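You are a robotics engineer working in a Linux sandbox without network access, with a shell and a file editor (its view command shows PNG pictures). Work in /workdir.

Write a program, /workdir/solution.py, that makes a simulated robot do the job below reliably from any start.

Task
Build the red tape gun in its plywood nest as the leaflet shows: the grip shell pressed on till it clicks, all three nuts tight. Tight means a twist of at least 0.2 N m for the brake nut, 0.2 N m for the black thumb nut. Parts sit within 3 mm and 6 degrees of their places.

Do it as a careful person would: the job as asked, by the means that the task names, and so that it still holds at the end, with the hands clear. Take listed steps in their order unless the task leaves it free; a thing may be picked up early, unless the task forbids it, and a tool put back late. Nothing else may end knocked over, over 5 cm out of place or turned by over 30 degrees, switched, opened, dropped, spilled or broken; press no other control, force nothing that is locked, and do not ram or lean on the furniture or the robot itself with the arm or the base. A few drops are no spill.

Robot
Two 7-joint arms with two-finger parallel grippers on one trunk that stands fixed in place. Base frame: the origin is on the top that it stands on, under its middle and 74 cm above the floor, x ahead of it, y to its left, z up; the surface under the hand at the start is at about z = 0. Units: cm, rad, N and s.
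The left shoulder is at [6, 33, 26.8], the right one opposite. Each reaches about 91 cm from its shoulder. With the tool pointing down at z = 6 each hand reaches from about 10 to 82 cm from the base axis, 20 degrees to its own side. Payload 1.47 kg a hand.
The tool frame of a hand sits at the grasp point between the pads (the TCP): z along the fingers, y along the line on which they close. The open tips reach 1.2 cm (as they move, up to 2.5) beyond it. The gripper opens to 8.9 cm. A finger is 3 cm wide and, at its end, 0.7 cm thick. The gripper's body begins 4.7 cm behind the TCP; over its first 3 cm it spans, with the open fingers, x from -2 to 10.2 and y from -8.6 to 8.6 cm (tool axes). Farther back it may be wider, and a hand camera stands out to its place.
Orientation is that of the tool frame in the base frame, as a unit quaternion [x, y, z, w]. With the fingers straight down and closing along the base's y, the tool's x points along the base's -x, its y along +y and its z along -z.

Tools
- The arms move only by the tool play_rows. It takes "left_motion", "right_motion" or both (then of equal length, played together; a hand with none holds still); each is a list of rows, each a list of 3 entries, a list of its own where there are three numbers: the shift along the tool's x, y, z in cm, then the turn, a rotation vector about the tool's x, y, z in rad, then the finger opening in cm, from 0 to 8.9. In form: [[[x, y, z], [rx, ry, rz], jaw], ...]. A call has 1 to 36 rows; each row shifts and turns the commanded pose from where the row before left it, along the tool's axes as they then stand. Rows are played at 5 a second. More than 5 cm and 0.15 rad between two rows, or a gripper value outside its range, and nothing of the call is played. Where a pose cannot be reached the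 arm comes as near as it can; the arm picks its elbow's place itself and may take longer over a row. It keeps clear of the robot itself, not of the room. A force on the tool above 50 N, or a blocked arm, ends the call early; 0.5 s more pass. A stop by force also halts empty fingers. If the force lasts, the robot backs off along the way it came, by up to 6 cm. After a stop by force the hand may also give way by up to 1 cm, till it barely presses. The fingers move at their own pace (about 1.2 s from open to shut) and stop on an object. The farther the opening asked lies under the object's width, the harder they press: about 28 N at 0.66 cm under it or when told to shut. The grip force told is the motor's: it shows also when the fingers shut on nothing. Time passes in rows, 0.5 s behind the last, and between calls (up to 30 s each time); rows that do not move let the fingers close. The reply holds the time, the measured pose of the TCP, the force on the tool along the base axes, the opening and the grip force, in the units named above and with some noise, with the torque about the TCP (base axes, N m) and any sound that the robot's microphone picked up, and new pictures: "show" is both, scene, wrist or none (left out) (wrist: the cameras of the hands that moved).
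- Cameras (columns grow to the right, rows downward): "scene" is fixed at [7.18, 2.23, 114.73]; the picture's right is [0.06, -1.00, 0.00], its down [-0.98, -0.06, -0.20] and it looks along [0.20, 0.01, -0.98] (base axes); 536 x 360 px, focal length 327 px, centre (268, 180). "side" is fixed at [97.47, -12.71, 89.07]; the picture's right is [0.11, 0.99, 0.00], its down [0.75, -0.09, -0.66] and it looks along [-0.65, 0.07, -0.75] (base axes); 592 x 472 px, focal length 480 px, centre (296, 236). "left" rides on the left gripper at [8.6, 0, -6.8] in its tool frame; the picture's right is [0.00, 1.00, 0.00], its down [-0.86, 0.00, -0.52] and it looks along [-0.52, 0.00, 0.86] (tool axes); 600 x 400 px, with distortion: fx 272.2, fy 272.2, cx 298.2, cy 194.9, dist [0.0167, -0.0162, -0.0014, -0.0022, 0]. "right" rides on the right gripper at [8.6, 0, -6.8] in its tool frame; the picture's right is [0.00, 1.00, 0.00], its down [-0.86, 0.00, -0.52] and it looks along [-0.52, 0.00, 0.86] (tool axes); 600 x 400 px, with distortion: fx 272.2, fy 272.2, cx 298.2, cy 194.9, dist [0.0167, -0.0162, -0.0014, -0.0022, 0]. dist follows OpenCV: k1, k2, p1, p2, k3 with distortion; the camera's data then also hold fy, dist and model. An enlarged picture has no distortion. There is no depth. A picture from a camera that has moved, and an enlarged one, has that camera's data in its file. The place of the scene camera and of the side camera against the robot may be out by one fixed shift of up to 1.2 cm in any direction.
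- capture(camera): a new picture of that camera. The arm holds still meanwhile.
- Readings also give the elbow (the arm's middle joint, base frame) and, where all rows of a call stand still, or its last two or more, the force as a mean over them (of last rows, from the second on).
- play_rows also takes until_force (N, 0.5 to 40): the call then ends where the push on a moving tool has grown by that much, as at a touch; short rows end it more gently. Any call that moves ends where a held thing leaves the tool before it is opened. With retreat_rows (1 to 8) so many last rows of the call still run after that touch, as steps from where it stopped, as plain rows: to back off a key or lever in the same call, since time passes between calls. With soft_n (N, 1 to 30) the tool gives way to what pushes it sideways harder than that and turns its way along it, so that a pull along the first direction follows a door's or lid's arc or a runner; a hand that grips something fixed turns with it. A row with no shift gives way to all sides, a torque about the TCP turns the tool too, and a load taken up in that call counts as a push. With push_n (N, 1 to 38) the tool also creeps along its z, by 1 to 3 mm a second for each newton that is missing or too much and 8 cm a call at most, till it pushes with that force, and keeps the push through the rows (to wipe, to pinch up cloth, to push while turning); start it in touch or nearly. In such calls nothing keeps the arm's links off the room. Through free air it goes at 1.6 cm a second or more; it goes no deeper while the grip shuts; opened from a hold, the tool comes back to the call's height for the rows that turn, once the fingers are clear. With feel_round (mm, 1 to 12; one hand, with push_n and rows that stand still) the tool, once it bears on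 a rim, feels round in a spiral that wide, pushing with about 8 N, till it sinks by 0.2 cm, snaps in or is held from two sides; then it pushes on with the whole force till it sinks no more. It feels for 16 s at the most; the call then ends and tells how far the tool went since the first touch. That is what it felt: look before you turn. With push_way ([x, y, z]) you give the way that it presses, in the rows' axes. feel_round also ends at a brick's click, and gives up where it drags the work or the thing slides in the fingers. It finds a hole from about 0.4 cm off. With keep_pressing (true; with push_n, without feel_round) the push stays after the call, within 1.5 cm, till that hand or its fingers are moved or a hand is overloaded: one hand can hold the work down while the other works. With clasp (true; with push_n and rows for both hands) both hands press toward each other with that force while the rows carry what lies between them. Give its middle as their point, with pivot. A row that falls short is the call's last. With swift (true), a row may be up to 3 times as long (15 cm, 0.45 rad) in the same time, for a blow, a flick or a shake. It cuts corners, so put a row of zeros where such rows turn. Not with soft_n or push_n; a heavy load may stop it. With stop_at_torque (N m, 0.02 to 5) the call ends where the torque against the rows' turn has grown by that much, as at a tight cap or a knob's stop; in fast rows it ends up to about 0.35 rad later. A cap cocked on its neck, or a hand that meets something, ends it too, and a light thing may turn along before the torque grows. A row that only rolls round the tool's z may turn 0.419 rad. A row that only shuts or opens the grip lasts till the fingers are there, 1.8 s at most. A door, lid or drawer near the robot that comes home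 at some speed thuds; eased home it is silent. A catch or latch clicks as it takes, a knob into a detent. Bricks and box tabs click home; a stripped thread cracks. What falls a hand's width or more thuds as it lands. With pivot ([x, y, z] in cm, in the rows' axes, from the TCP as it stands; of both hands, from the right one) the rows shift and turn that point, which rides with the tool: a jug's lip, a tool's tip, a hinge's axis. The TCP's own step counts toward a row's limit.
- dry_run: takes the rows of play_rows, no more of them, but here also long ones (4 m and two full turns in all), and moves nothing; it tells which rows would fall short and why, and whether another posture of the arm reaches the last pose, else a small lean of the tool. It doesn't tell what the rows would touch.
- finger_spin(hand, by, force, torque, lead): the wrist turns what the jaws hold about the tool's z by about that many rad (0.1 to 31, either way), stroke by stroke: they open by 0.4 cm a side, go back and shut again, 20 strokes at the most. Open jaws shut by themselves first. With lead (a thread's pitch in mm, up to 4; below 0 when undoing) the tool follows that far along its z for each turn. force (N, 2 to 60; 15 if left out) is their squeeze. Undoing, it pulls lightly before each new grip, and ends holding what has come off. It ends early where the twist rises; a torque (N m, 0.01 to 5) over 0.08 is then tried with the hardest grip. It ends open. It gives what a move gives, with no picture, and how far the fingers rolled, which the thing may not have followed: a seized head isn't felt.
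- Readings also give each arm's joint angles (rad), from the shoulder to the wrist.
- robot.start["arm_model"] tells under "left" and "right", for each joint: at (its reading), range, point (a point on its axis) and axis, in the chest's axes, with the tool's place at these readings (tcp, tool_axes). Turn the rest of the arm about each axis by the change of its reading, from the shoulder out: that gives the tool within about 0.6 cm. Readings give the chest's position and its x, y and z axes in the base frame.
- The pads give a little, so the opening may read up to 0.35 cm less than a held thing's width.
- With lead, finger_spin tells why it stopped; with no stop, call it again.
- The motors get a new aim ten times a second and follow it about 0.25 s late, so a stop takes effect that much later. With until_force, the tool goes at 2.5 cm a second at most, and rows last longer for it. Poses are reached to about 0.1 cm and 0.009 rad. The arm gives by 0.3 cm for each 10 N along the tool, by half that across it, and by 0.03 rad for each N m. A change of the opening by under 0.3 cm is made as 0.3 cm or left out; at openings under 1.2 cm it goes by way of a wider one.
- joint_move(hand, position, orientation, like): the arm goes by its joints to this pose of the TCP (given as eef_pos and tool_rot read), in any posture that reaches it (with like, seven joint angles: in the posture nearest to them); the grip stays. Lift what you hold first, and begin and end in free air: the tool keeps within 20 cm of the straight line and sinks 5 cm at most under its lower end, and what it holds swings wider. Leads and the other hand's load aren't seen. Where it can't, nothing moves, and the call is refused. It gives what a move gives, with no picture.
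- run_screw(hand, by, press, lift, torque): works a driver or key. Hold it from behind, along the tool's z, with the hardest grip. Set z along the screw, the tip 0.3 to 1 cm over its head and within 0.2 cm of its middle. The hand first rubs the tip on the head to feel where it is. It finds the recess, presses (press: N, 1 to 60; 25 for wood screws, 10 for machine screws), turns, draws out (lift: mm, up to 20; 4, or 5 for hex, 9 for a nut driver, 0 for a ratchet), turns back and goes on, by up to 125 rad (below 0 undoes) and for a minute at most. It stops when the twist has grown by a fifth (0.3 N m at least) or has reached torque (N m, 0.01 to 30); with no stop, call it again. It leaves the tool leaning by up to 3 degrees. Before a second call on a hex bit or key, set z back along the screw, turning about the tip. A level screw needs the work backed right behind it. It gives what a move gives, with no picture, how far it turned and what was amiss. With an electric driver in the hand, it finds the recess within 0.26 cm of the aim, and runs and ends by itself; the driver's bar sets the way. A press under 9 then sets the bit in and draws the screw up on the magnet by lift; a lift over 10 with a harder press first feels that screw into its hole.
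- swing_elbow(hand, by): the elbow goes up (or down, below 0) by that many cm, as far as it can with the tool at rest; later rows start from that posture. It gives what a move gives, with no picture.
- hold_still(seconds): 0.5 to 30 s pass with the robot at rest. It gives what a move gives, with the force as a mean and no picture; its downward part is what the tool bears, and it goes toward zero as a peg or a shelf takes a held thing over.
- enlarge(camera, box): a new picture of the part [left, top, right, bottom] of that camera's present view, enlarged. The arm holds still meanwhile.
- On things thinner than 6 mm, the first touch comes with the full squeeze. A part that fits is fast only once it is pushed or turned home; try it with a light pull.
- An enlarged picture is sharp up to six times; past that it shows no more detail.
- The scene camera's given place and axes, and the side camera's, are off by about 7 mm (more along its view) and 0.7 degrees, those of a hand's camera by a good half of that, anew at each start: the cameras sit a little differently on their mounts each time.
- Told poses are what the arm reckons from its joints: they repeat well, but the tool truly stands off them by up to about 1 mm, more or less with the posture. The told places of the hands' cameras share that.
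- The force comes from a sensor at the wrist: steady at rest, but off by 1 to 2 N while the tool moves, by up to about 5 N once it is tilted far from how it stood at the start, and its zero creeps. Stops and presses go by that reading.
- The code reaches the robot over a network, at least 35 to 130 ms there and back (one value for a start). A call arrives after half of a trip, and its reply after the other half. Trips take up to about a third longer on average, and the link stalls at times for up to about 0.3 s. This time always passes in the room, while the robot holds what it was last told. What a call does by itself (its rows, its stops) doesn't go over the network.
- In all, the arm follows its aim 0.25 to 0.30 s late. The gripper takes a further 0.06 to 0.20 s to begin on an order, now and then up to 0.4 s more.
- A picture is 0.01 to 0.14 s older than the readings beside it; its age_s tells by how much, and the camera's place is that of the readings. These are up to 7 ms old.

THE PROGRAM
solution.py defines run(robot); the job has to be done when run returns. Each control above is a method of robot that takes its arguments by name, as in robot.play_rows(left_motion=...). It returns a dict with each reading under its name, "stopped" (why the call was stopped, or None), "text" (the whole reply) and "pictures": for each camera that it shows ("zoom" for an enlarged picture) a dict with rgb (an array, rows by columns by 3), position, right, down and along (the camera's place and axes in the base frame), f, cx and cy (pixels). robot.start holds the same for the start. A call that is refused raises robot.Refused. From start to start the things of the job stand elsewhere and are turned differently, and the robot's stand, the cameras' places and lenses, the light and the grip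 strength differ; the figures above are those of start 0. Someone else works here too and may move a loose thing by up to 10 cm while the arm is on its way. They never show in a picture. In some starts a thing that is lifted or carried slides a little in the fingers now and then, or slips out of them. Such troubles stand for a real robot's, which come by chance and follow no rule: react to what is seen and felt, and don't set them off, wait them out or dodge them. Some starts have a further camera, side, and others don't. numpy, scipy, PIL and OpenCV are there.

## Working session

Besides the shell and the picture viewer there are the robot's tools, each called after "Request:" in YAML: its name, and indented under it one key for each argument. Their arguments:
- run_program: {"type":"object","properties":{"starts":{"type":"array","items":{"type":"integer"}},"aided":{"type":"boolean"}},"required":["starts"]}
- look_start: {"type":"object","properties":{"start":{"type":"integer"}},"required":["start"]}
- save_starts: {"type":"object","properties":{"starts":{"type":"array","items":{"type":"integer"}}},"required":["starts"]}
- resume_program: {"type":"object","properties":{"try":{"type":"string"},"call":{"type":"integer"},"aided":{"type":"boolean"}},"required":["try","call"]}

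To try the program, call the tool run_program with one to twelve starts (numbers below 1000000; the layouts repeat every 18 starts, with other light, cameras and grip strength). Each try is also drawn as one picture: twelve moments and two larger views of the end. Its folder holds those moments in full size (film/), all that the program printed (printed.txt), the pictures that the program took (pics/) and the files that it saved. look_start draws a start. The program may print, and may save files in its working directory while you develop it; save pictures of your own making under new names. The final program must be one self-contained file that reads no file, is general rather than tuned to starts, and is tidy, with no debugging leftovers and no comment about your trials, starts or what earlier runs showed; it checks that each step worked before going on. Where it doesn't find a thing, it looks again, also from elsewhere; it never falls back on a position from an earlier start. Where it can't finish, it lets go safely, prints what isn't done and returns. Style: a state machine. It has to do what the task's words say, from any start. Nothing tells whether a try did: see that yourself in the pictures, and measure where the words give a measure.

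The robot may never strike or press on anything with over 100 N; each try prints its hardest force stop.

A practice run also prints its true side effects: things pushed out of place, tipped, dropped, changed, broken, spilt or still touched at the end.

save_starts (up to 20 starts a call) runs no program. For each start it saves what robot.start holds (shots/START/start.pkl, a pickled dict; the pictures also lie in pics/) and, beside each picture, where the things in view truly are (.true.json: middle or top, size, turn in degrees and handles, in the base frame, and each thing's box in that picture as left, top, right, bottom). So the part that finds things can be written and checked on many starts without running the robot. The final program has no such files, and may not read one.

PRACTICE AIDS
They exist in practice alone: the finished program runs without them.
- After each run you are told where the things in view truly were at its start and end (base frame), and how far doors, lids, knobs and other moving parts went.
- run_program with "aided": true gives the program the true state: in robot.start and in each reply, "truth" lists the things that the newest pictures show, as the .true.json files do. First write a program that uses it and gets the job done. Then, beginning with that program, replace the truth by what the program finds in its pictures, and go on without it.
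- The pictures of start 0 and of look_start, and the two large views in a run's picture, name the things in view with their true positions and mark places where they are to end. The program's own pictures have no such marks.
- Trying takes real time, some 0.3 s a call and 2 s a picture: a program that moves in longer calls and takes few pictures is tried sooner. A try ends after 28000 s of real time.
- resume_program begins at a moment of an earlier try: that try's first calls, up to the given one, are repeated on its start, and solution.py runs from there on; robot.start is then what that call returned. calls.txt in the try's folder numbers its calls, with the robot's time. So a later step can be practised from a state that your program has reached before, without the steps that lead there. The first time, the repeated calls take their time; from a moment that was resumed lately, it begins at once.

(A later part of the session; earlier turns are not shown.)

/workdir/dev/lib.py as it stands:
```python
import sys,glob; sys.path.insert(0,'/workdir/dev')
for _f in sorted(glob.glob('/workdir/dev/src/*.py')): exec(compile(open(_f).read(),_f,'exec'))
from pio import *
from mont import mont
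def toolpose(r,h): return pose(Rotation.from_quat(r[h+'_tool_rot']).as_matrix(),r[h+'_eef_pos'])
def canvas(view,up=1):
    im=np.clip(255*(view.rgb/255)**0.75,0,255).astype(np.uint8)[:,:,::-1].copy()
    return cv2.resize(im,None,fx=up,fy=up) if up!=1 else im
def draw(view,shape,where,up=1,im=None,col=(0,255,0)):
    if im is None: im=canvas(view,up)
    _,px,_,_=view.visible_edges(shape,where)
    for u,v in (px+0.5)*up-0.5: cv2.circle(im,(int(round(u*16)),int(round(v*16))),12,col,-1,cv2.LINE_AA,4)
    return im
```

```bash
cd /workdir; cat dev/src/30_view.py dev/src/35_fit.py dev/src/37_search.py; cat dev/build.py dev/exp/drop.py
```

```text
# ---------------------------------------------------------------- pictures and edge fitting

REDNESS = np.array([1.0, -1.5, 0.5])
DIRECTIONS = 8


def in_sight(points, eye, things):
    """Which points are not behind one of the things, as seen from eye."""
    seen = np.ones(len(points), bool)
    rays = unit(points - eye)
    for thing in things:
        near = seen & (np.linalg.norm(np.cross(rays, thing.centre - eye), axis=1) < thing.kind.radius)
        if near.any():
            back = inverse(thing.where)
            seen[near] = ~thing.kind.shape.hides(place(back, points[near]), place(back, eye))
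    return seen


def contrast(layer, width):
    """In percent, how far each pixel lies above the mean of a square of this width."""
    return np.round(100 * (layer - cv2.blur(layer, (width, width)))).astype(np.int8)


def direction_of(normals):
    return np.round(np.arctan2(normals[:, 1], normals[:, 0]) * DIRECTIONS / math.pi).astype(int) % DIRECTIONS


class View:
    """An undistorted picture, the pose of its camera, and the hand and things that may stand in its way."""

    def __init__(self, picture, camera, hand, things):
        self.camera, self.hand, self.things = camera, hand, things
        self.focal = picture["f"]
        self.centre = np.array([picture["cx"], picture["cy"]]) - 0.5
        self.rgb = cv2.GaussianBlur(picture["rgb"].astype(np.float32), (0, 0), 0.9)
        sharp = self.rgb - 0.6 * cv2.GaussianBlur(self.rgb, (0, 0), 2.5)
        self.slopes = (cv2.Sobel(sharp, -1, 1, 0, scale=0.125), cv2.Sobel(sharp, -1, 0, 1, scale=0.125))
        self.noise = max(0.2, float(np.median(np.linalg.norm(self.slopes[0][::3, ::3], axis=2))))
        self.responses = {}

    def tints(self):
        """Per pixel: the hue, the saturation and the brightness against the grey table."""
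        logs = np.log(self.rgb + 8.0)
        chroma = np.stack([logs[..., 0] - logs[..., 2], 2 * logs[..., 1] - logs[..., 0] - logs[..., 2]], -1)
        chroma *= np.float32([1.0, 0.577])
        grey = np.linalg.norm(chroma, axis=2) < 0.25
        if grey.any():
            chroma -= np.median(chroma[grey], axis=0)
        light = logs.mean(2)
        hue = (np.arctan2(chroma[..., 1], chroma[..., 0]) + 1.5) % FULL_TURN - 1.5
        return hue, np.linalg.norm(chroma, axis=2), light - np.median(light)

    def edge_field(self):
        """Per pixel: an edge's strength (0 to 1), and that times the cosine and sine of twice its direction."""
        uu, uv, vv = ((a * b).sum(2) for a, b in itertools.combinations_with_replacement(self.slopes, 2))
        return np.array([uu + vv, uu - vv, 2 * uv]) / (uu + vv + (3 * self.noise) ** 2)

    def unexplained(self, floor):
        """Per pixel: 0 where a known thing shows, else 1; of things no higher than floor, only the rims count."""
        mask = np.ones(self.rgb.shape[:2], np.float32)
        for thing in (self.hand, *self.things):
            for hull in thing.kind.shape.hulls:
                points = place(thing.where, hull)
                outline = cv2.convexHull(np.clip(self.project(points), -5000, 5000).astype(np.int32))
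                cv2.polylines(mask, [outline], True, 0.0, 7)
                if points[:, 2].max() > floor:
                    cv2.fillConvexPoly(mask, outline, 0.0)
        return mask

    def edge_layers(self, size, mask=1.0):
        """For each direction, per pixel: how much more than round about there is such an edge within size (px)."""
        _, cosine, sine = self.edge_field * mask
        disc = cv2.getStructuringElement(cv2.MORPH_ELLIPSE, (2 * size - 1, 2 * size - 1))
        return np.array([contrast(cv2.dilate(np.maximum(0, cosine * math.cos(angle) + sine * math.sin(angle)) ** 2,
                                             disc), 6 * size + 9)
                         for angle in np.arange(DIRECTIONS) * FULL_TURN / DIRECTIONS])

    def edge_response(self, pixels, normals, tolerance):
        """How well edges of these normals show within tolerance (px) of the pixels."""
        size = max(1, round(tolerance))
        if size not in self.responses:
            self.responses[size] = np.pad(self.edge_layers(size), ((0, 0), (1, 1), (1, 1)))
        layers = self.responses[size]
        index = np.clip(pixels + 1.5, 0, np.array(layers.shape[:0:-1]) - 1).astype(int)
        return layers[direction_of(normals), index[..., 1], index[..., 0]] * np.float32(0.01)

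    def project(self, points):
        local = place(inverse(self.camera), points)
        return self.centre + self.focal * local[..., :2] / np.maximum(local[..., 2:], 0.5)

    def pixels_per_cm(self, point):
        return self.focal / max(1.0, float(place(inverse(self.camera), point)[2]))

    def contains(self, pixels, border=3):
        height, width = self.rgb.shape[:2]
        return ((pixels >= border) & (pixels < [width - border, height - border])).all(-1)

    def sees(self, points, skip=None):
        """Which points are in the picture and not behind anything other than the shape skip."""
        seen = self.contains(self.project(points))
        blockers = [thing for thing in (self.hand, *self.things) if thing.kind.shape is not skip]
        seen[seen] = in_sight(points[seen], self.camera[:3, 3], blockers)
        return seen

    def visible_edges(self, shape, where, blocked=True):
        """The shape's edge points that show (own frame), their pixels, picture normals and red marks."""
        eye = place(inverse(where), self.camera[:3, 3])
        points, tangents, red = shape.edges(eye)
        keep = ~shape.hides(points, eye)
        if blocked:
            keep &= self.sees(place(where, points), skip=shape)
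        points, tangents = points[keep], tangents[keep]
        pixels = self.project(place(where, points))
        along = unit(self.project(place(where, points + 0.01 * tangents)) - pixels)
        return points, pixels, along[:, ::-1] * [1, -1], red[keep]

    def sample(self, image, pixels):
        pixels = pixels.astype(np.float32)
        return cv2.remap(image, pixels[..., 0], pixels[..., 1], cv2.INTER_LINEAR,
                         borderMode=cv2.BORDER_REPLICATE)

    def edges_across(self, pixels, normals, red, reach, count=4):
        """The strongest picture edges along each normal: their offsets (px) and strengths (0 to 1)."""
        steps = np.arange(-math.ceil(reach) - 1, math.ceil(reach) + 2)
        line = pixels[:, None] + steps[:, None] * normals[:, None]
        aside = 1.5 * (normals[:, ::-1] * [1, -1])[:, None]
        du, dv = (sum(self.sample(slope, line + k * aside) for k in (-1, 0, 1)) / 3 for slope in self.slopes)
        nu, nv = normals[:, 0, None, None], normals[:, 1, None, None]
        rise = du * nu + dv * nv
        across = np.linalg.norm(rise, axis=2)
        level = across - np.linalg.norm(du * nv - dv * nu, axis=2)
        across[red] = level[red] = rise[red] @ REDNESS
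        before, here, after = across[:, :-2], across[:, 1:-1], across[:, 2:]
        level = np.where((here >= before) & (here > after), level[:, 1:-1], 0.0)
        level = np.where(level > np.maximum(self.noise, 0.12 * level.max(1, keepdims=True)), level, 0.0)
        offsets = steps[1:-1] + 0.5 * (before - after) / np.minimum(before - 2 * here + after, -1e-6)
        best = np.argsort(-level, axis=1)[:, :count]
        level = np.take_along_axis(level, best, 1)
        offsets = np.where(level > 0, np.take_along_axis(offsets, best, 1), 1e3)
        return offsets, level ** 2 / (level ** 2 + (3 * self.noise) ** 2)


class Match:
    """A shape's edges paired with the picture edges near them in one view."""

    def __init__(self, view, shape, where, reach):
        self.view = view
        self.points, self.pixels, self.normals, red = view.visible_edges(shape, where)
        self.scale = view.pixels_per_cm(place(where, shape.corners.mean(0)))
        if len(self.points):
            self.offsets, self.strengths = view.edges_across(self.pixels, self.normals, red,
                                                             max(3.0, reach * self.scale))

    def moved(self, where):
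        """How far (px) each edge point has gone along its normal with the shape at where."""
        return ((self.view.project(place(where, self.points)) - self.pixels) * self.normals).sum(1)

    def errors(self, moved, blur):
        """The offset of the likeliest picture edge of each point, and how far it is trusted."""
        misses = self.offsets - moved[:, None]
        trust = self.strengths / (1 + (misses / max(1.0, blur * self.scale)) ** 2) ** 2
        best = trust.argmax(1)[:, None]
        return np.take_along_axis(misses, best, 1)[:, 0], np.take_along_axis(trust, best, 1)[:, 0]


def adjust(views, shape, locate, spread, blurs, first=0.0):
    """Fit parameters (expected to be zero within spread) to a shape's edges in the views.

    locate(values, index) sets the camera of view index, if that is unknown too, and gives the shape's pose.
    The blurs (cm) tell from round to round how far off an edge may be. The second result is the share of
    the shape's edges that the pictures bear out.
    """
    spread = np.asarray(spread, float)
    values, nudges = first + np.zeros(len(spread)), 1e-5 * np.eye(len(spread))
    trusts = []
    for blur in blurs:
        matches = [Match(view, shape, locate(values, index), 3 * blur) for index, view in enumerate(views)]
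        seen = [(index, match) for index, match in enumerate(matches) if len(match.points)]
        slopes = {index: np.array([match.moved(locate(values + nudge, index)) for nudge in nudges]).T / 1e-5
                  for index, match in seen}
        step = np.zeros(len(spread))
        for _ in range(4):
            normal, pull, trusts = np.diag(spread ** -2), -values / spread ** 2, []
            for index, match in seen:
                moved = slopes[index] @ step
                miss, trust = match.errors(moved, blur)
                weight = trust / max(1.5, blur * match.scale) ** 2
                normal += slopes[index].T @ (weight[:, None] * slopes[index])
                pull += slopes[index].T @ (weight * (miss + moved))
                trusts.extend(trust)
            step = np.linalg.solve(normal, pull)
        values += step
    return values, float(np.sum(trusts)) / (len(trusts) + 15)


def fit(kind, where, views, spread, blurs=(0.2, 0.1, 0.05, 0.03), axes=None):
    """A thing's pose fitted to the views, and its score. It may shift along and turn about the given axes."""
    pivot = pose(None if axes is None else axes[:3, :3], place(where, kind.middle))
    within = inverse(pivot) @ where
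    values, score = adjust(views, kind.shape, lambda values, _: pivot @ twist(values) @ within, spread, blurs)
    return pivot @ twist(values) @ within, score


# ---------------------------------------------------------------- searching the views for a kind of thing

SEED_CELL, SAMPLES = 0.4, 60
STANDING = (0.3, 0.3, 0.03, 0.003, 0.003, 0.1)
LOOSE = (0.4, 0.4, 0.4, 0.15, 0.15, 0.15)
SETTLING = (0.25, 0.15, 0.09, 0.07)


def best_first(trials):
    return sorted(trials, key=lambda trial: -trial[0])


def seeds_for(kind, views, area, count):
    """The spots of the area (its two corners) where the views best show an unknown thing of the kind's colour.

    A thing has edges in several directions, unlike a shadow's border or the rim of the table.
    """
    xs, ys = (np.arange(low, high, SEED_CELL) for low, high in zip(*area))
    grid = np.stack(np.broadcast_arrays(xs[:, None], ys[None, :], kind.perch + kind.middle[2] + 0.3), -1)
    total, weight = np.zeros(grid.shape[:2]), np.full(grid.shape[:2], 0.3)
    spread = max(0.6, 0.45 * kind.radius) / SEED_CELL
    for view in views:
        pixels = view.project(grid)
        inside = view.contains(pixels)
        if inside.any():
            free = view.unexplained(0.0 if kind is BOARD else NEST_TOP)
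            layers = np.dstack([np.ones_like(free), kind.colour.likeness(view), *view.edge_field]) * free[..., None]
            layers = view.sample(cv2.blur(layers, (5, 5)), pixels) * inside[..., None]
            seen, colour, edges, cosine, sine = cv2.GaussianBlur(layers, (0, 0), spread).transpose(2, 0, 1)
            total += np.sqrt(colour * np.maximum(0.0, edges - np.hypot(cosine, sine) - 0.03 * seen))
            weight += seen
    level, seeds = total / weight, []
    while len(seeds) < count and level.max() > 0.02:
        seeds.append(grid.reshape(-1, 3)[level.argmax()] * [1, 1, 0])
        level[np.linalg.norm((grid - seeds[-1])[..., :2], axis=2) < max(2.2, kind.radius)] = 0.0
    return seeds


def best_pose(kind, rest, views, seed, reach, cell, yaws=None):
    """The best of the poses on a grid round seed, as (score, pose); rest is the pose at the origin."""
    steps = np.arange(-reach, reach + cell / 2, cell)
    offsets = np.array([(x, y, 0.0) for x in steps for y in steps])
    if yaws is None:
        period = kind.period if lean(rest) < 0.01 else FULL_TURN
        yaws = np.linspace(0, period, max(1, math.ceil(period * kind.radius / (1.5 * cell))), endpoint=False)
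    best = (-1.0, None)
    for yaw in yaws:
        where = shift(*seed) @ turn(z=yaw) @ rest
        total, weight = np.zeros(len(offsets)), 30
        for view in views:
            points, _, normals, _ = view.visible_edges(kind.shape, where)
            pick = np.linspace(0, len(points) - 1, min(len(points), 90)).astype(int)
            if len(pick) > 10:
                tolerance = 0.7 * cell * view.pixels_per_cm(seed)
                pixels = view.project(place(where, points[pick]) + offsets[:, None])
                total += view.edge_response(pixels, normals[pick], tolerance).sum(1)
                weight += len(pick)
        if total.max() / weight > best[0]:
            best = (total.max() / weight, shift(*offsets[total.argmax()]) @ where)
    return best


def has_its_colour(kind, where, views):
    """Whether as much of a thing's outline is filled with its kind's colour as should be."""
    points = place(where, kind.shape.inside)
    shares = [view.sample(kind.colour.likeness(view), view.project(points[view.sees(points, kind.shape)])[None])
              for view in views if view.sees(points, kind.shape).any()]
    return bool(shares) and kind.colour.share[0] <= np.mean(np.hstack(shares)) <= kind.colour.share[1]


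def upright_fits(kind, views, seed, floors, reach):
    """Fits, as (score, pose), of a kind that stands on one of the floors within reach of seed."""
    cell = 0.05 * kind.radius + 0.11
    trials = (best_pose(kind, kind.resting(UPRIGHT, floor), views, seed, reach, cell) for floor in floors)
    return [fit(kind, where, views, STANDING, (cell, 0.6 * cell, 0.09, 0.07))[::-1]
            for score, where in trials if score > 0.1]


@functools.lru_cache(maxsize=None)
def attitudes_of(kind):
    """Rotations on a grid over all the ways in which a kind can lie, and how far below its middle it then reaches."""
    step, most, turns = min(0.45, 1.1 / kind.radius), math.pi / (1 + kind.two_way), []
    for tilt in np.linspace(0.0, most, math.ceil(most / step) + 1):
        yaws = np.linspace(0.0, FULL_TURN, max(1, math.ceil(FULL_TURN * math.sin(tilt) / step)), endpoint=False)
        spins = np.linspace(0.0, kind.period, max(1, round(kind.period / step)), endpoint=False)
        turns += [(turn(z=yaw) @ turn(x=tilt) @ turn(z=spin))[:3, :3] for yaw in yaws for spin in spins]
    return [(rotation, ((kind.middle - kind.shape.corners) @ rotation[2]).max()) for rotation in turns]


@functools.lru_cache(maxsize=None)
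def template(kind, direction):
    """From a kind's middle: edge points that show from this direction, a step along each edge, and inner points."""
    eye = kind.middle + 30.0 * unit(direction)
    points, tangents, _ = kind.shape.edges(eye)
    seen = np.flatnonzero(~kind.shape.hides(points, eye))
    seen = seen[np.linspace(0, len(seen) - 1, SAMPLES).astype(int)]
    points = [points[seen], points[seen] + 0.01 * tangents[seen], kind.shape.inside[:SAMPLES // 3]]
    return np.vstack(points) - kind.middle


class Scan:
    """How well one view shows the edges and the colour of a kind, for many places of its middle at once."""

    def __init__(self, kind, view, middles, cell):
        self.kind, self.view, self.middle = kind, view, middles.mean(0)
        self.stride = size = max(1, round(0.7 * cell * view.pixels_per_cm(self.middle)))
        free = view.unexplained(NEST_TOP)
        colour = cv2.blur(kind.colour.likeness(view) * free, (size, size))
        layers = np.vstack([view.edge_layers(size, free), [contrast(colour, 8 * size + 9)]])
        layers, margin = layers[:, ::size, ::size], math.ceil(3.0 * kind.radius / cell)
        spots = np.round(view.project(middles) / size).astype(int)[:, ::-1]
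        spots = np.clip(spots, -margin, np.array(layers.shape[1:]) + margin)
        layers = np.pad(layers, ((0, 0), *2 * [(2 * margin, 2 * margin + 1)]))
        self.windows = np.lib.stride_tricks.sliding_window_view(layers, np.ptp(spots, axis=0) + 1, (1, 2))
        self.spots, self.corner, self.margin = tuple((spots - spots.min(0)).T), spots.min(0) + 2 * margin, margin

    def votes(self, rotation):
        toward = unit((self.view.camera[:3, 3] - self.middle) @ rotation)
        points = template(self.kind, tuple(np.round(5 * toward).astype(int)))
        pixels = self.view.project(self.middle + points @ rotation.T) - self.view.project(self.middle)
        edge, ahead, inner = np.split(pixels, [SAMPLES, 2 * SAMPLES])
        layers = np.r_[direction_of((ahead - edge)[:, ::-1] * [1, -1]), np.full(len(inner), DIRECTIONS)]
        steps = np.clip(np.round(np.vstack([edge, inner]) / self.stride), -self.margin, self.margin).astype(int)
        rows, columns = (self.corner + steps[:, ::-1]).T
        return self.windows[layers, rows, columns].sum(0, dtype=np.int16)[self.spots]


def tumbled_fits(kind, views, centre, reach):
    """Fits, as (score, pose), of a kind that lies or leans anyhow, its middle within reach (x, y, z) of centre."""
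    cell, trials = 0.07 * kind.radius + 0.15, []
    middles = centre + np.array(list(itertools.product(*(np.arange(-half, half + cell / 2, cell) for half in reach))))
    scans = [Scan(kind, view, middles, cell) for view in views]
    for rotation, depth in attitudes_of(kind) if scans else ():
        votes = sum(scan.votes(rotation) for scan in scans) * (middles[:, 2] > depth - 0.5)
        for _ in range(3):
            best = votes.argmax()
            trials.append((votes[best], pose(rotation, middles[best] - rotation @ kind.middle)))
            if len(attitudes_of(kind)) > 1000:
                break
            votes[np.linalg.norm(middles - middles[best], axis=1) < 2.5 * cell] = 0
    fits = [fit(kind, where, views, LOOSE, (0.4, 0.25, 0.15))[::-1] for _, where in best_first(trials)[:45]]
    fits = [fit(kind, where, views, LOOSE, SETTLING)[::-1] for _, where in best_first(fits)[:15]]
    for _, where in best_first(fits)[:1]:
        fits += [fit(kind, kind.turned_over(where, axis), views, LOOSE, SETTLING)[::-1] for axis in np.eye(3)]
    return fits


def calibrate(views, frame, mount):
    """The camera's true mount and the frame's pose that fit views from several sides, and the fit's score."""
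    targets = []
    for view in views:
        _, where = best_pose(FRAME, turn(z=heading(frame)), [view], frame[:3, 3], 2.5, 0.3, (-0.03, 0.0, 0.03))
        where, _ = fit(FRAME, frame if where is None else where, [view], [1, 1, 1, 0.02, 0.02, 0.03],
                       (0.4, 0.25, 0.15, 0.08))
        targets.append(view.project(place(where, FRAME.shape.corners)))
    spread = np.array([1.0, 1.0, 0.03, 0.002, 0.002, 0.05, 0.6, 0.6, 0.6, 0.012, 0.012, 0.012])

    def locate(values, index):
        views[index].camera = views[index].hand.where @ mount @ twist(values[6:])
        return frame @ twist(values[:6])

    def misses(values):
        corners = [place(locate(values, index), FRAME.shape.corners) for index in range(len(views))]
        pixels = [view.project(points) - target for view, points, target in zip(views, corners, targets)]
        return np.r_[np.ravel(pixels) / 10, values / spread]

    first = least_squares(misses, np.zeros(12), loss="soft_l1", x_scale=spread).x
    values, score = adjust(views, FRAME.shape, locate, spread, (0.15, 0.08, 0.05, 0.03), first)
    return mount @ twist(values[6:]), frame @ twist(values[:6]), score
"""build.py -> final; build.py dev [resume=PATH.pkl] [stop=EXPR] [patch=CODE] [recover=0]"""
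import sys,glob,os,base64
src=''.join(open(f).read() for f in sorted(glob.glob('/workdir/dev/src/*.py')))
if len(sys.argv)>1:
    o=dict(a.split('=',1) for a in sys.argv[2:])
    res=base64.b64encode(open(glob.glob(o['resume'])[0],'rb').read()).decode() if 'resume' in o else ''
    src+=f"\nRESUME={res!r}\nRECOVER={o.get('recover','1')}\nSTOP=lambda job,name: {o.get('stop','False')}\ndef PATCH(job): {o.get('patch','pass')}\n"
    if 'extra' in o: src+=open(o['extra']).read()
    src+=open('/workdir/dev/logger.py').read()+'\n'+open(f'/workdir/dev/mains/{sys.argv[1]}.py').read()
compile(src,'solution.py','exec')
open('/workdir/solution.py','w').write(src); print(len(src.splitlines()),'lines')

# dev only: open the jaws at a random row of the rise or the carry, once a part; skip parts that are given up
import sys as _sys
DROP={'rng':None,'done':set(),'rows':None,'steps':(), 'truth':{}}
def install_drops(job,steps,seed=0):
    DROP['left']=dict(steps); DROP['job']=job
    DROP['rng']=np.random.default_rng(seed+int(abs(job.robot.start['left_eef_pos'][0])*1000))
    _play=Arm.play
    def play(s,poses,**o):
        if s.load and DROP['left'].get(job.done,0)>0 and NOW['state'] in('grasp','carry') and job.after_grasp==job.carry and len(poses)>3:
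            rng=DROP['rng']
            if NOW['state']=='carry' or rng.random()<0.15:
                k=len(poses)-2 if NOW['state']=='grasp' else int(rng.integers(len(poses)//4,len(poses)-2))
                DROP['left'][job.done]-=1; job.troubles=4; job.approaches=0
                rows=s.rows(poses[:k+2])
                for r in rows[max(0,k-1):]: r[2]=min(8.9,s.width+1.0)
                s.read(s.robot.play_rows(**{f'{s.hand}_motion':rows},show='none'))
                s.set_jaw(0.0)
                print('DROP',s.load.kind.name,NOW['state'],k,len(poses),s.tool[:3,3].round(1))
                return 'the held thing left the tool'
        return _play(s,poses,**o)
    Arm.play=play
    _gu=Job.give_up
    def give_up(j):
        _gu(j); print('SKIPPED',j.step.kind.name)
        if j.part in j.finder.loose: j.finder.loose.remove(j.part)
        j.done+=1; return j.choose_part
    Job.give_up=give_up
    _dump=Logged._dump
    def dump(s,name,k,r):
        for t in r.get('truth') or []:
            if isinstance(t,dict) and t.get('name','').endswith(job.step.kind.name if job.done<len(STEPS) else '?'): DROP['truth'][str(np.round(np.array(t['centre'])/3))]=t
        _dump(s,name,k,r)
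    Logged._dump=dump
    _seek=Job.seek
    def seek(j):
        DROP['truth'].clear()
        try: return _seek(j)
        finally: print('   SEEK',j.step.kind.name,'believed',j.part and (j.part.centre.round(1),j.part.where[2,:3].round(2)),'truth',[(t['centre'],t['tilt']) for t in DROP['truth'].values()])
    Job.seek=seek
```

```bash
cd /workdir; cat dev/t_down.py; cat dev/rv.py; cat dev/t_cand.py; cat dev/mains/dev.py; cat dev/logger.py; awk 'length>120{print FILENAME": "FNR": "length}' dev/src/*.py
```

```text
exec(open('/workdir/dev/rv.py').read())
import time
j=rstate(sys.argv[1],int(sys.argv[2]),'set_down'); arm=j.arm; part=j.part; grip=j.pick.grip
print(part.kind.name,'tool',arm.tool[:3,3].round(1),arm.tool[:3,2].round(2),'hold up in tool',arm.hold[:3,2].round(2),arm.hold[:3,3].round(2))
g,rest=table_rest(part.kind,grip,arm.hold); print('grade',g,'rest up',rest[2,:3].round(2),rest[:3,3].round(2))
tool=rest@inverse(arm.hold); print('tool z',tool[:3,2].round(2),tool[:3,3].round(2),'lowest',Thing(gripper(round(min(OPEN,grip.width+RELEASE_PLAY),1)),tool).corners[:,2].min())
t=time.time()
for i,l in enumerate(itertools.islice(j.landings_aside(),int(sys.argv[3]))):
    tool=backed_off(l.where@inverse(arm.hold),l.drop)
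    wp=arm.arc(shift(z=1.5)@tool,CRUISE_HEIGHT)
    print(i,place(l.where,part.kind.middle).round(1),l.where[2,:3].round(2),'drop',round(l.drop,2),'tool',tool[:3,2].round(2),'free',j.bench.is_free(arm,wp[:-1]),f'{time.time()-t:.1f}s')
print('end',time.time()-t)
exec(open('/workdir/dev/lib.py').read())
import pickle,io
SLEEVE,SLEEVE2=SLEEVES; THUMB_NUT,THUMB_NUT2=THUMB_NUTS
np.set_printoptions(suppress=True,linewidth=200,precision=3)
def rviews(run):
    D=[]; f=open(f'{run}/views.pkl','rb')
    while True:
        try: D.append(pickle.load(f))
        except EOFError: break
    files=sorted(glob.glob(f'{run}/pics/*_zoom.png'),key=lambda f:int(os.path.basename(f).split('_')[0]))
    files=files[len(files)-len(D):]
    for d,fn in zip(D,files): d['file']=fn
    return D
def rview(D,no,things=None,width=8.9):
    d=dict(D[no]); d['rgb']=cv2.imread(d['file'])[:,:,::-1].copy()
    return View(d,d['camera'],Thing(gripper(round(d.get('width',width),1),False),d['tool']),things or [])
class U(pickle.Unpickler):
    def persistent_load(s,p): return None if p[0]=='robot' else globals()[p[1]] if p[0]=='g' else np.zeros(p[1],np.uint8)
def rstate(run,n,name='*'):
    j=U(open(glob.glob(f'{run}/st_{n:04d}_{name}.pkl')[0],'rb')).load()[0]
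    for a in j.bench.arms: a.__dict__.setdefault('ways_back',[]); a.__dict__.setdefault('wind_offset',WIND_OFFSET); a.__dict__.setdefault('is_flipped',False)
    for pair in (SLEEVES,THUMB_NUTS):
        T=[t for t in j.bench.things if t.kind is pair[0]]
        if len(T)==2:
            T.sort(key=lambda t:(t in j.finder.loose,t is not j.part)); T[1].kind=pair[1]
    return j
"""re-run candidates on the recorded area views of seeks. args: runs..."""
exec(open('/workdir/dev/t_ident.py').read().split("if __name__")[0])
if os.environ.get('FLOOR'): FLOOR=float(os.environ['FLOOR'])
for run in sys.argv[1:]:
    states,eps=episodes(run); D=rviews(run); L=rlog(run); seen=set()
    for si,(n,st) in enumerate(states[:-1]):
        if st!='seek': continue
        j=rstate(run,n,st); part=j.part
        if not part: continue
        kind=part.kind; T=[t for t in truths(L,n,states[si+1][0]) if t['name'].endswith(kind.name)]
        known=[x.centre for x in j.bench.things if x is not part and x.kind.name==kind.name]
        T=[t for t in T if all(np.linalg.norm(c-t['centre'])>0.8 for c in known)]
        if not T: continue
        t=T[-1]; key=(kind.name,tuple(np.round(np.array(t['centre'])/2)))
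        if key in seen or np.abs(part.centre-t['centre']).max()>15: continue
        if os.environ.get('HARD') and t['centre'][2]<1.9 and t['tilt']>3: continue
        seen.add(key); j.bench.things.remove(part)
        views=[rview(D,i,j.bench.things) for i in [d['no'] for d in D if d['state']==n][:3]]
        t0=time.time(); out=[]
        for s,w in j.finder.candidates(kind,views,(part.centre[:2]-15,part.centre[:2]+15),True):
            e=np.linalg.norm(place(w,kind.middle)-t['centre']); out.append(f'{s:.2f}@{e:.1f}')
            if e<1.5: out.append('HIT'); break
        print(run[5:],n,kind.name,t['centre'],t['tilt'],' '.join(out),f'{time.time()-t0:.0f}s',flush=True)

import pickle, time, io, base64, os, traceback
np.set_printoptions(suppress=True,linewidth=200,precision=3)
SLEEVE,SLEEVE2=SLEEVES; THUMB_NUT,THUMB_NUT2=THUMB_NUTS
G=globals()
class P(pickle.Pickler):
    def persistent_id(s,o):
        if isinstance(o,Logged): return ('robot',)
        if isinstance(o,type) and G.get(o.__name__) is o and o.__module__==Job.__module__: return ('g',o.__name__)
        if isinstance(o,Kind):
            for k,v in G.items():
                if v is o: return ('g',k)
        if isinstance(o,np.ndarray) and o.ndim==3 and o.dtype==np.uint8: return ('z',o.shape)
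class U(pickle.Unpickler):
    def persistent_load(s,p): return s.robot if p[0]=='robot' else G[p[1]] if p[0]=='g' else np.zeros(p[1],np.uint8)
NOW={'state':'','n':0,'view':0}
_vi=View.__init__
def _v(self,picture,*a):
    _vi(self,picture,*a); self.raw=picture; self.no=NOW['view']; NOW['view']+=1
    with open('views.pkl','ab') as f:
        pickle.dump(dict(no=self.no,state=NOW['n'],f=picture['f'],cx=picture['cx'],cy=picture['cy'],camera=self.camera,tool=self.hand.where,
                     width=NOW.get('width',8.9)),f)
View.__init__=_v
_bv=Bench.view
def bv(s,arm,pts): NOW['width']=arm.width; return _bv(s,arm,pts)
Bench.view=bv
_fit=fit
def fit(kind,where,views,spread,blurs=(0.2,0.1,0.05,0.03),axes=None):
    w,sc=_fit(kind,where,views,spread,blurs,axes)
    if spread is ON_PIN: NOW.setdefault('pin',[]).append((sc,w,views))
    elif NOW['state'] not in QUIET:
        R=np.eye(3) if axes is None else axes[:3,:3]
        d=R.T@(place(w,kind.middle)-place(where,kind.middle)); r=R.T@where[:3,:3]@rotation_between(where,w)
        print(f'   fit {kind.name} v{views[0].no} s={sc:.2f} d={d.round(2)} r={r.round(3)}')
        overlay(kind,w,views[0])
    return w,sc
def overlay(kind,w,v):
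        im=np.clip(255*(v.raw['rgb']/255.)**0.7,0,255).astype(np.uint8)[:,:,::-1].copy() if not hasattr(v,'im') else v.im
        for u,vv in v.visible_edges(kind.shape,w)[1]: cv2.circle(im,(int(round(u*16)),int(round(vv*16))),10,(0,255,0) if kind is not FRAME else (255,255,0),-1,cv2.LINE_AA,4)
        cv2.putText(im,f"v{v.no} {NOW['state']}",(3,14),0,.5,(0,255,255),1); v.im=im; cv2.imwrite(f'fit_{v.no:03d}.jpg',im)
_sp=Job.sight_placed
def sp(j):
    NOW['pin']=[]; r=_sp(j); P=NOW.pop('pin'); w=j.part.where
    if P and P[-1][2]:
        overlay(j.part.kind,w,P[-1][2][0]); overlay(j.part.kind,w,P[-1][2][-1])
        print(f"   fit {j.part.kind.name} v{P[-1][2][0].no} s={max([p[0] for p in P if p[1] is w]+[0]):.2f} d={(w-j.seat)[:3,3].round(2)} r=[{lean(w):.3f}] all:",' '.join(f'{p[0]:.2f}@{p[1][2,3]-j.seat[2,3]:.1f}' for p in sorted(P,key=lambda p:-p[0])[:6]))
    return r
Job.sight_placed=sp
_ap=Job.approach
def approach(j):
    r=_ap(j)
    if r==j.locate: p=j.pick; print(f'   pick {j.arm.hand} w={p.grip.width:.2f} tilt={p.tilt:.2f} aside={p.aside:.2f} overlap={p.overlap:.2f} tcp={p.tool[:3,3].round(1)} -> {j.after_grasp.__name__}')
    return r
Job.approach=approach
_fh=Arm.feel_for_hole
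def fh(s,w):
    a=s.tool[:3,3].copy(); _fh(s,w); print('   FEEL moved',(s.tool[:3,3]-a).round(2),'in tool axes',((s.tool[:3,3]-a)@s.tool[:3,:3]).round(2),s._stop)
Arm.feel_for_hole=fh
_rd=Arm.read
def rd(s,reply):
    s._stop=(reply.get('stopped') or '')[:110]; _rd(s,reply)
    if 'fingers rolled' in reply: print('   spin',reply['fingers rolled'],s.tool[:3,3].round(2),s._stop)
    elif NOW['state']=='snap' and s.force[2]>4: print('   press',s.tool[2,3],s.force)
    return reply
Arm.read=rd
QUIET=('find_frame','calibrate','take_stock','seek')
_follow=Arm.follow
def follow(s,wp,step=4.0,**o):
    r=_follow(s,wp,step,**o)
    if NOW['state'] in ('engage','lower','set_down','nudge') or r:
        print(f'   mv {s.hand[0]} to z={wp[-1][2,3]:.2f} err={(s.tool[:3,3]-wp[-1][:3,3]).round(2)} rot={(wp[-1][:3,:3]@rotation_between(wp[-1],s.tool)).round(3)} F={s.force} w={s.width} {"TOUCH" if r and "as much as was asked" in r else r or ""}')
    return r
Arm.follow=follow
_search=Finder.search
def search(s,kind,*a):
    t=time.process_time(); p=_search(s,kind,*a); print('   search',kind.name,None if p is None else (place(p,kind.middle).round(1),round(lean(p),2)),round(time.process_time()-t)); return p
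Finder.search=search
_conf=Finder.confirm
def conf(s,kind,w):
    t=time.process_time(); r=_conf(s,kind,w); print('   confirm',kind.name,w.round(1),round(r[0],2),r[1] is not None and (place(r[1],kind.middle).round(1),r[1][2,:3].round(2)),f"v{NOW['view']-1} {time.process_time()-t:.0f}s"); return r
Finder.confirm=conf
_cal=calibrate
def calibrate(views,frame,mount):
    m,w,sc=_cal(views,frame,mount); print('   calib',len(views),(inverse(CAMERA_MOUNT)@m)[:3,3].round(2),rotation_between(CAMERA_MOUNT,m).round(3),w[:3,3].round(2),round(heading(w),4),round(sc,2)); return m,w,sc
def run(robot):
    import sys
    out=sys.stdout; sys.stdout=open('out.txt','w')
    try: run2(robot)
    except Exception: traceback.print_exc(file=sys.stdout); print('CRASH')
    sys.stdout.close(); sys.stdout=out
    print(''.join([l[:160].rstrip()+'\n' for l in open('out.txt') if l.startswith(('TROUBLE','CRASH','The tape','Not done','In doubt','SKIP'))][-10:]),'last:',NOW['state'],NOW['n'])
def run2(robot):
    robot=Logged(robot)
    if RESUME:
        u=U(io.BytesIO(base64.b64decode(RESUME))); u.robot=robot; job,name,robot._n=u.load(); state=getattr(job,name)
        r=robot.hold_still(seconds=0.5)
        PATCH(job)
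        for a in job.bench.arms: a.read(r)
    else:
        job=Job(robot); state=job.start; PATCH(job)
    while state:
        name=state.__name__; NOW['state']=name; NOW['n']=robot._n
        with open(f'st_{robot._n:04d}_{name}.pkl','wb') as f: P(f).dump((job,name,robot._n))
        print(f'[{robot._n} t={robot.t} cpu={time.process_time():.0f}] {name} {job.step.kind.name if job.done<len(STEPS) else ""}',flush=True)
        if STOP(job,name): break
        try: state=state()
        except (Trouble,robot.Refused) as e:
            print('TROUBLE',job.step.kind.name if job.done<len(STEPS) else '',name,str(e)[:110])
            if not RECOVER: break
            state=job.after_trouble(state,e)

import pickle as _pk
class Logged:
    """dev only: records every call and reply"""
    def __init__(s,robot):
        s._r=robot; s.start=robot.start; s.Refused=robot.Refused; s._f=open('log.pkl','wb'); s._n=0; s.t=0
        s._dump('start',{},robot.start)
    def _dump(s,name,k,r):
        q={a:b for a,b in r.items() if a!='pictures'}
        q['pictures']={c:{a:b for a,b in p.items() if a!='rgb'} for c,p in r.get('pictures',{}).items()}
        q['n']=s._n; s.t=r.get('t',s.t)
        _pk.dump((name,k,q),s._f); s._f.flush()
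    def __getattr__(s,name):
        fn=getattr(s._r,name)
        def call(**k):
            try: r=fn(**k)
            except s.Refused as e:
                s._dump(name,k,{'refused':str(e)}); print('   refused',name,str(e)[:200]); raise
            s._n+=1; s._dump(name,k,r)
            for key in r:
                if 'sound' in key or 'heard' in key: print('   SOUND',key,r[key])
            return r
        return call
```

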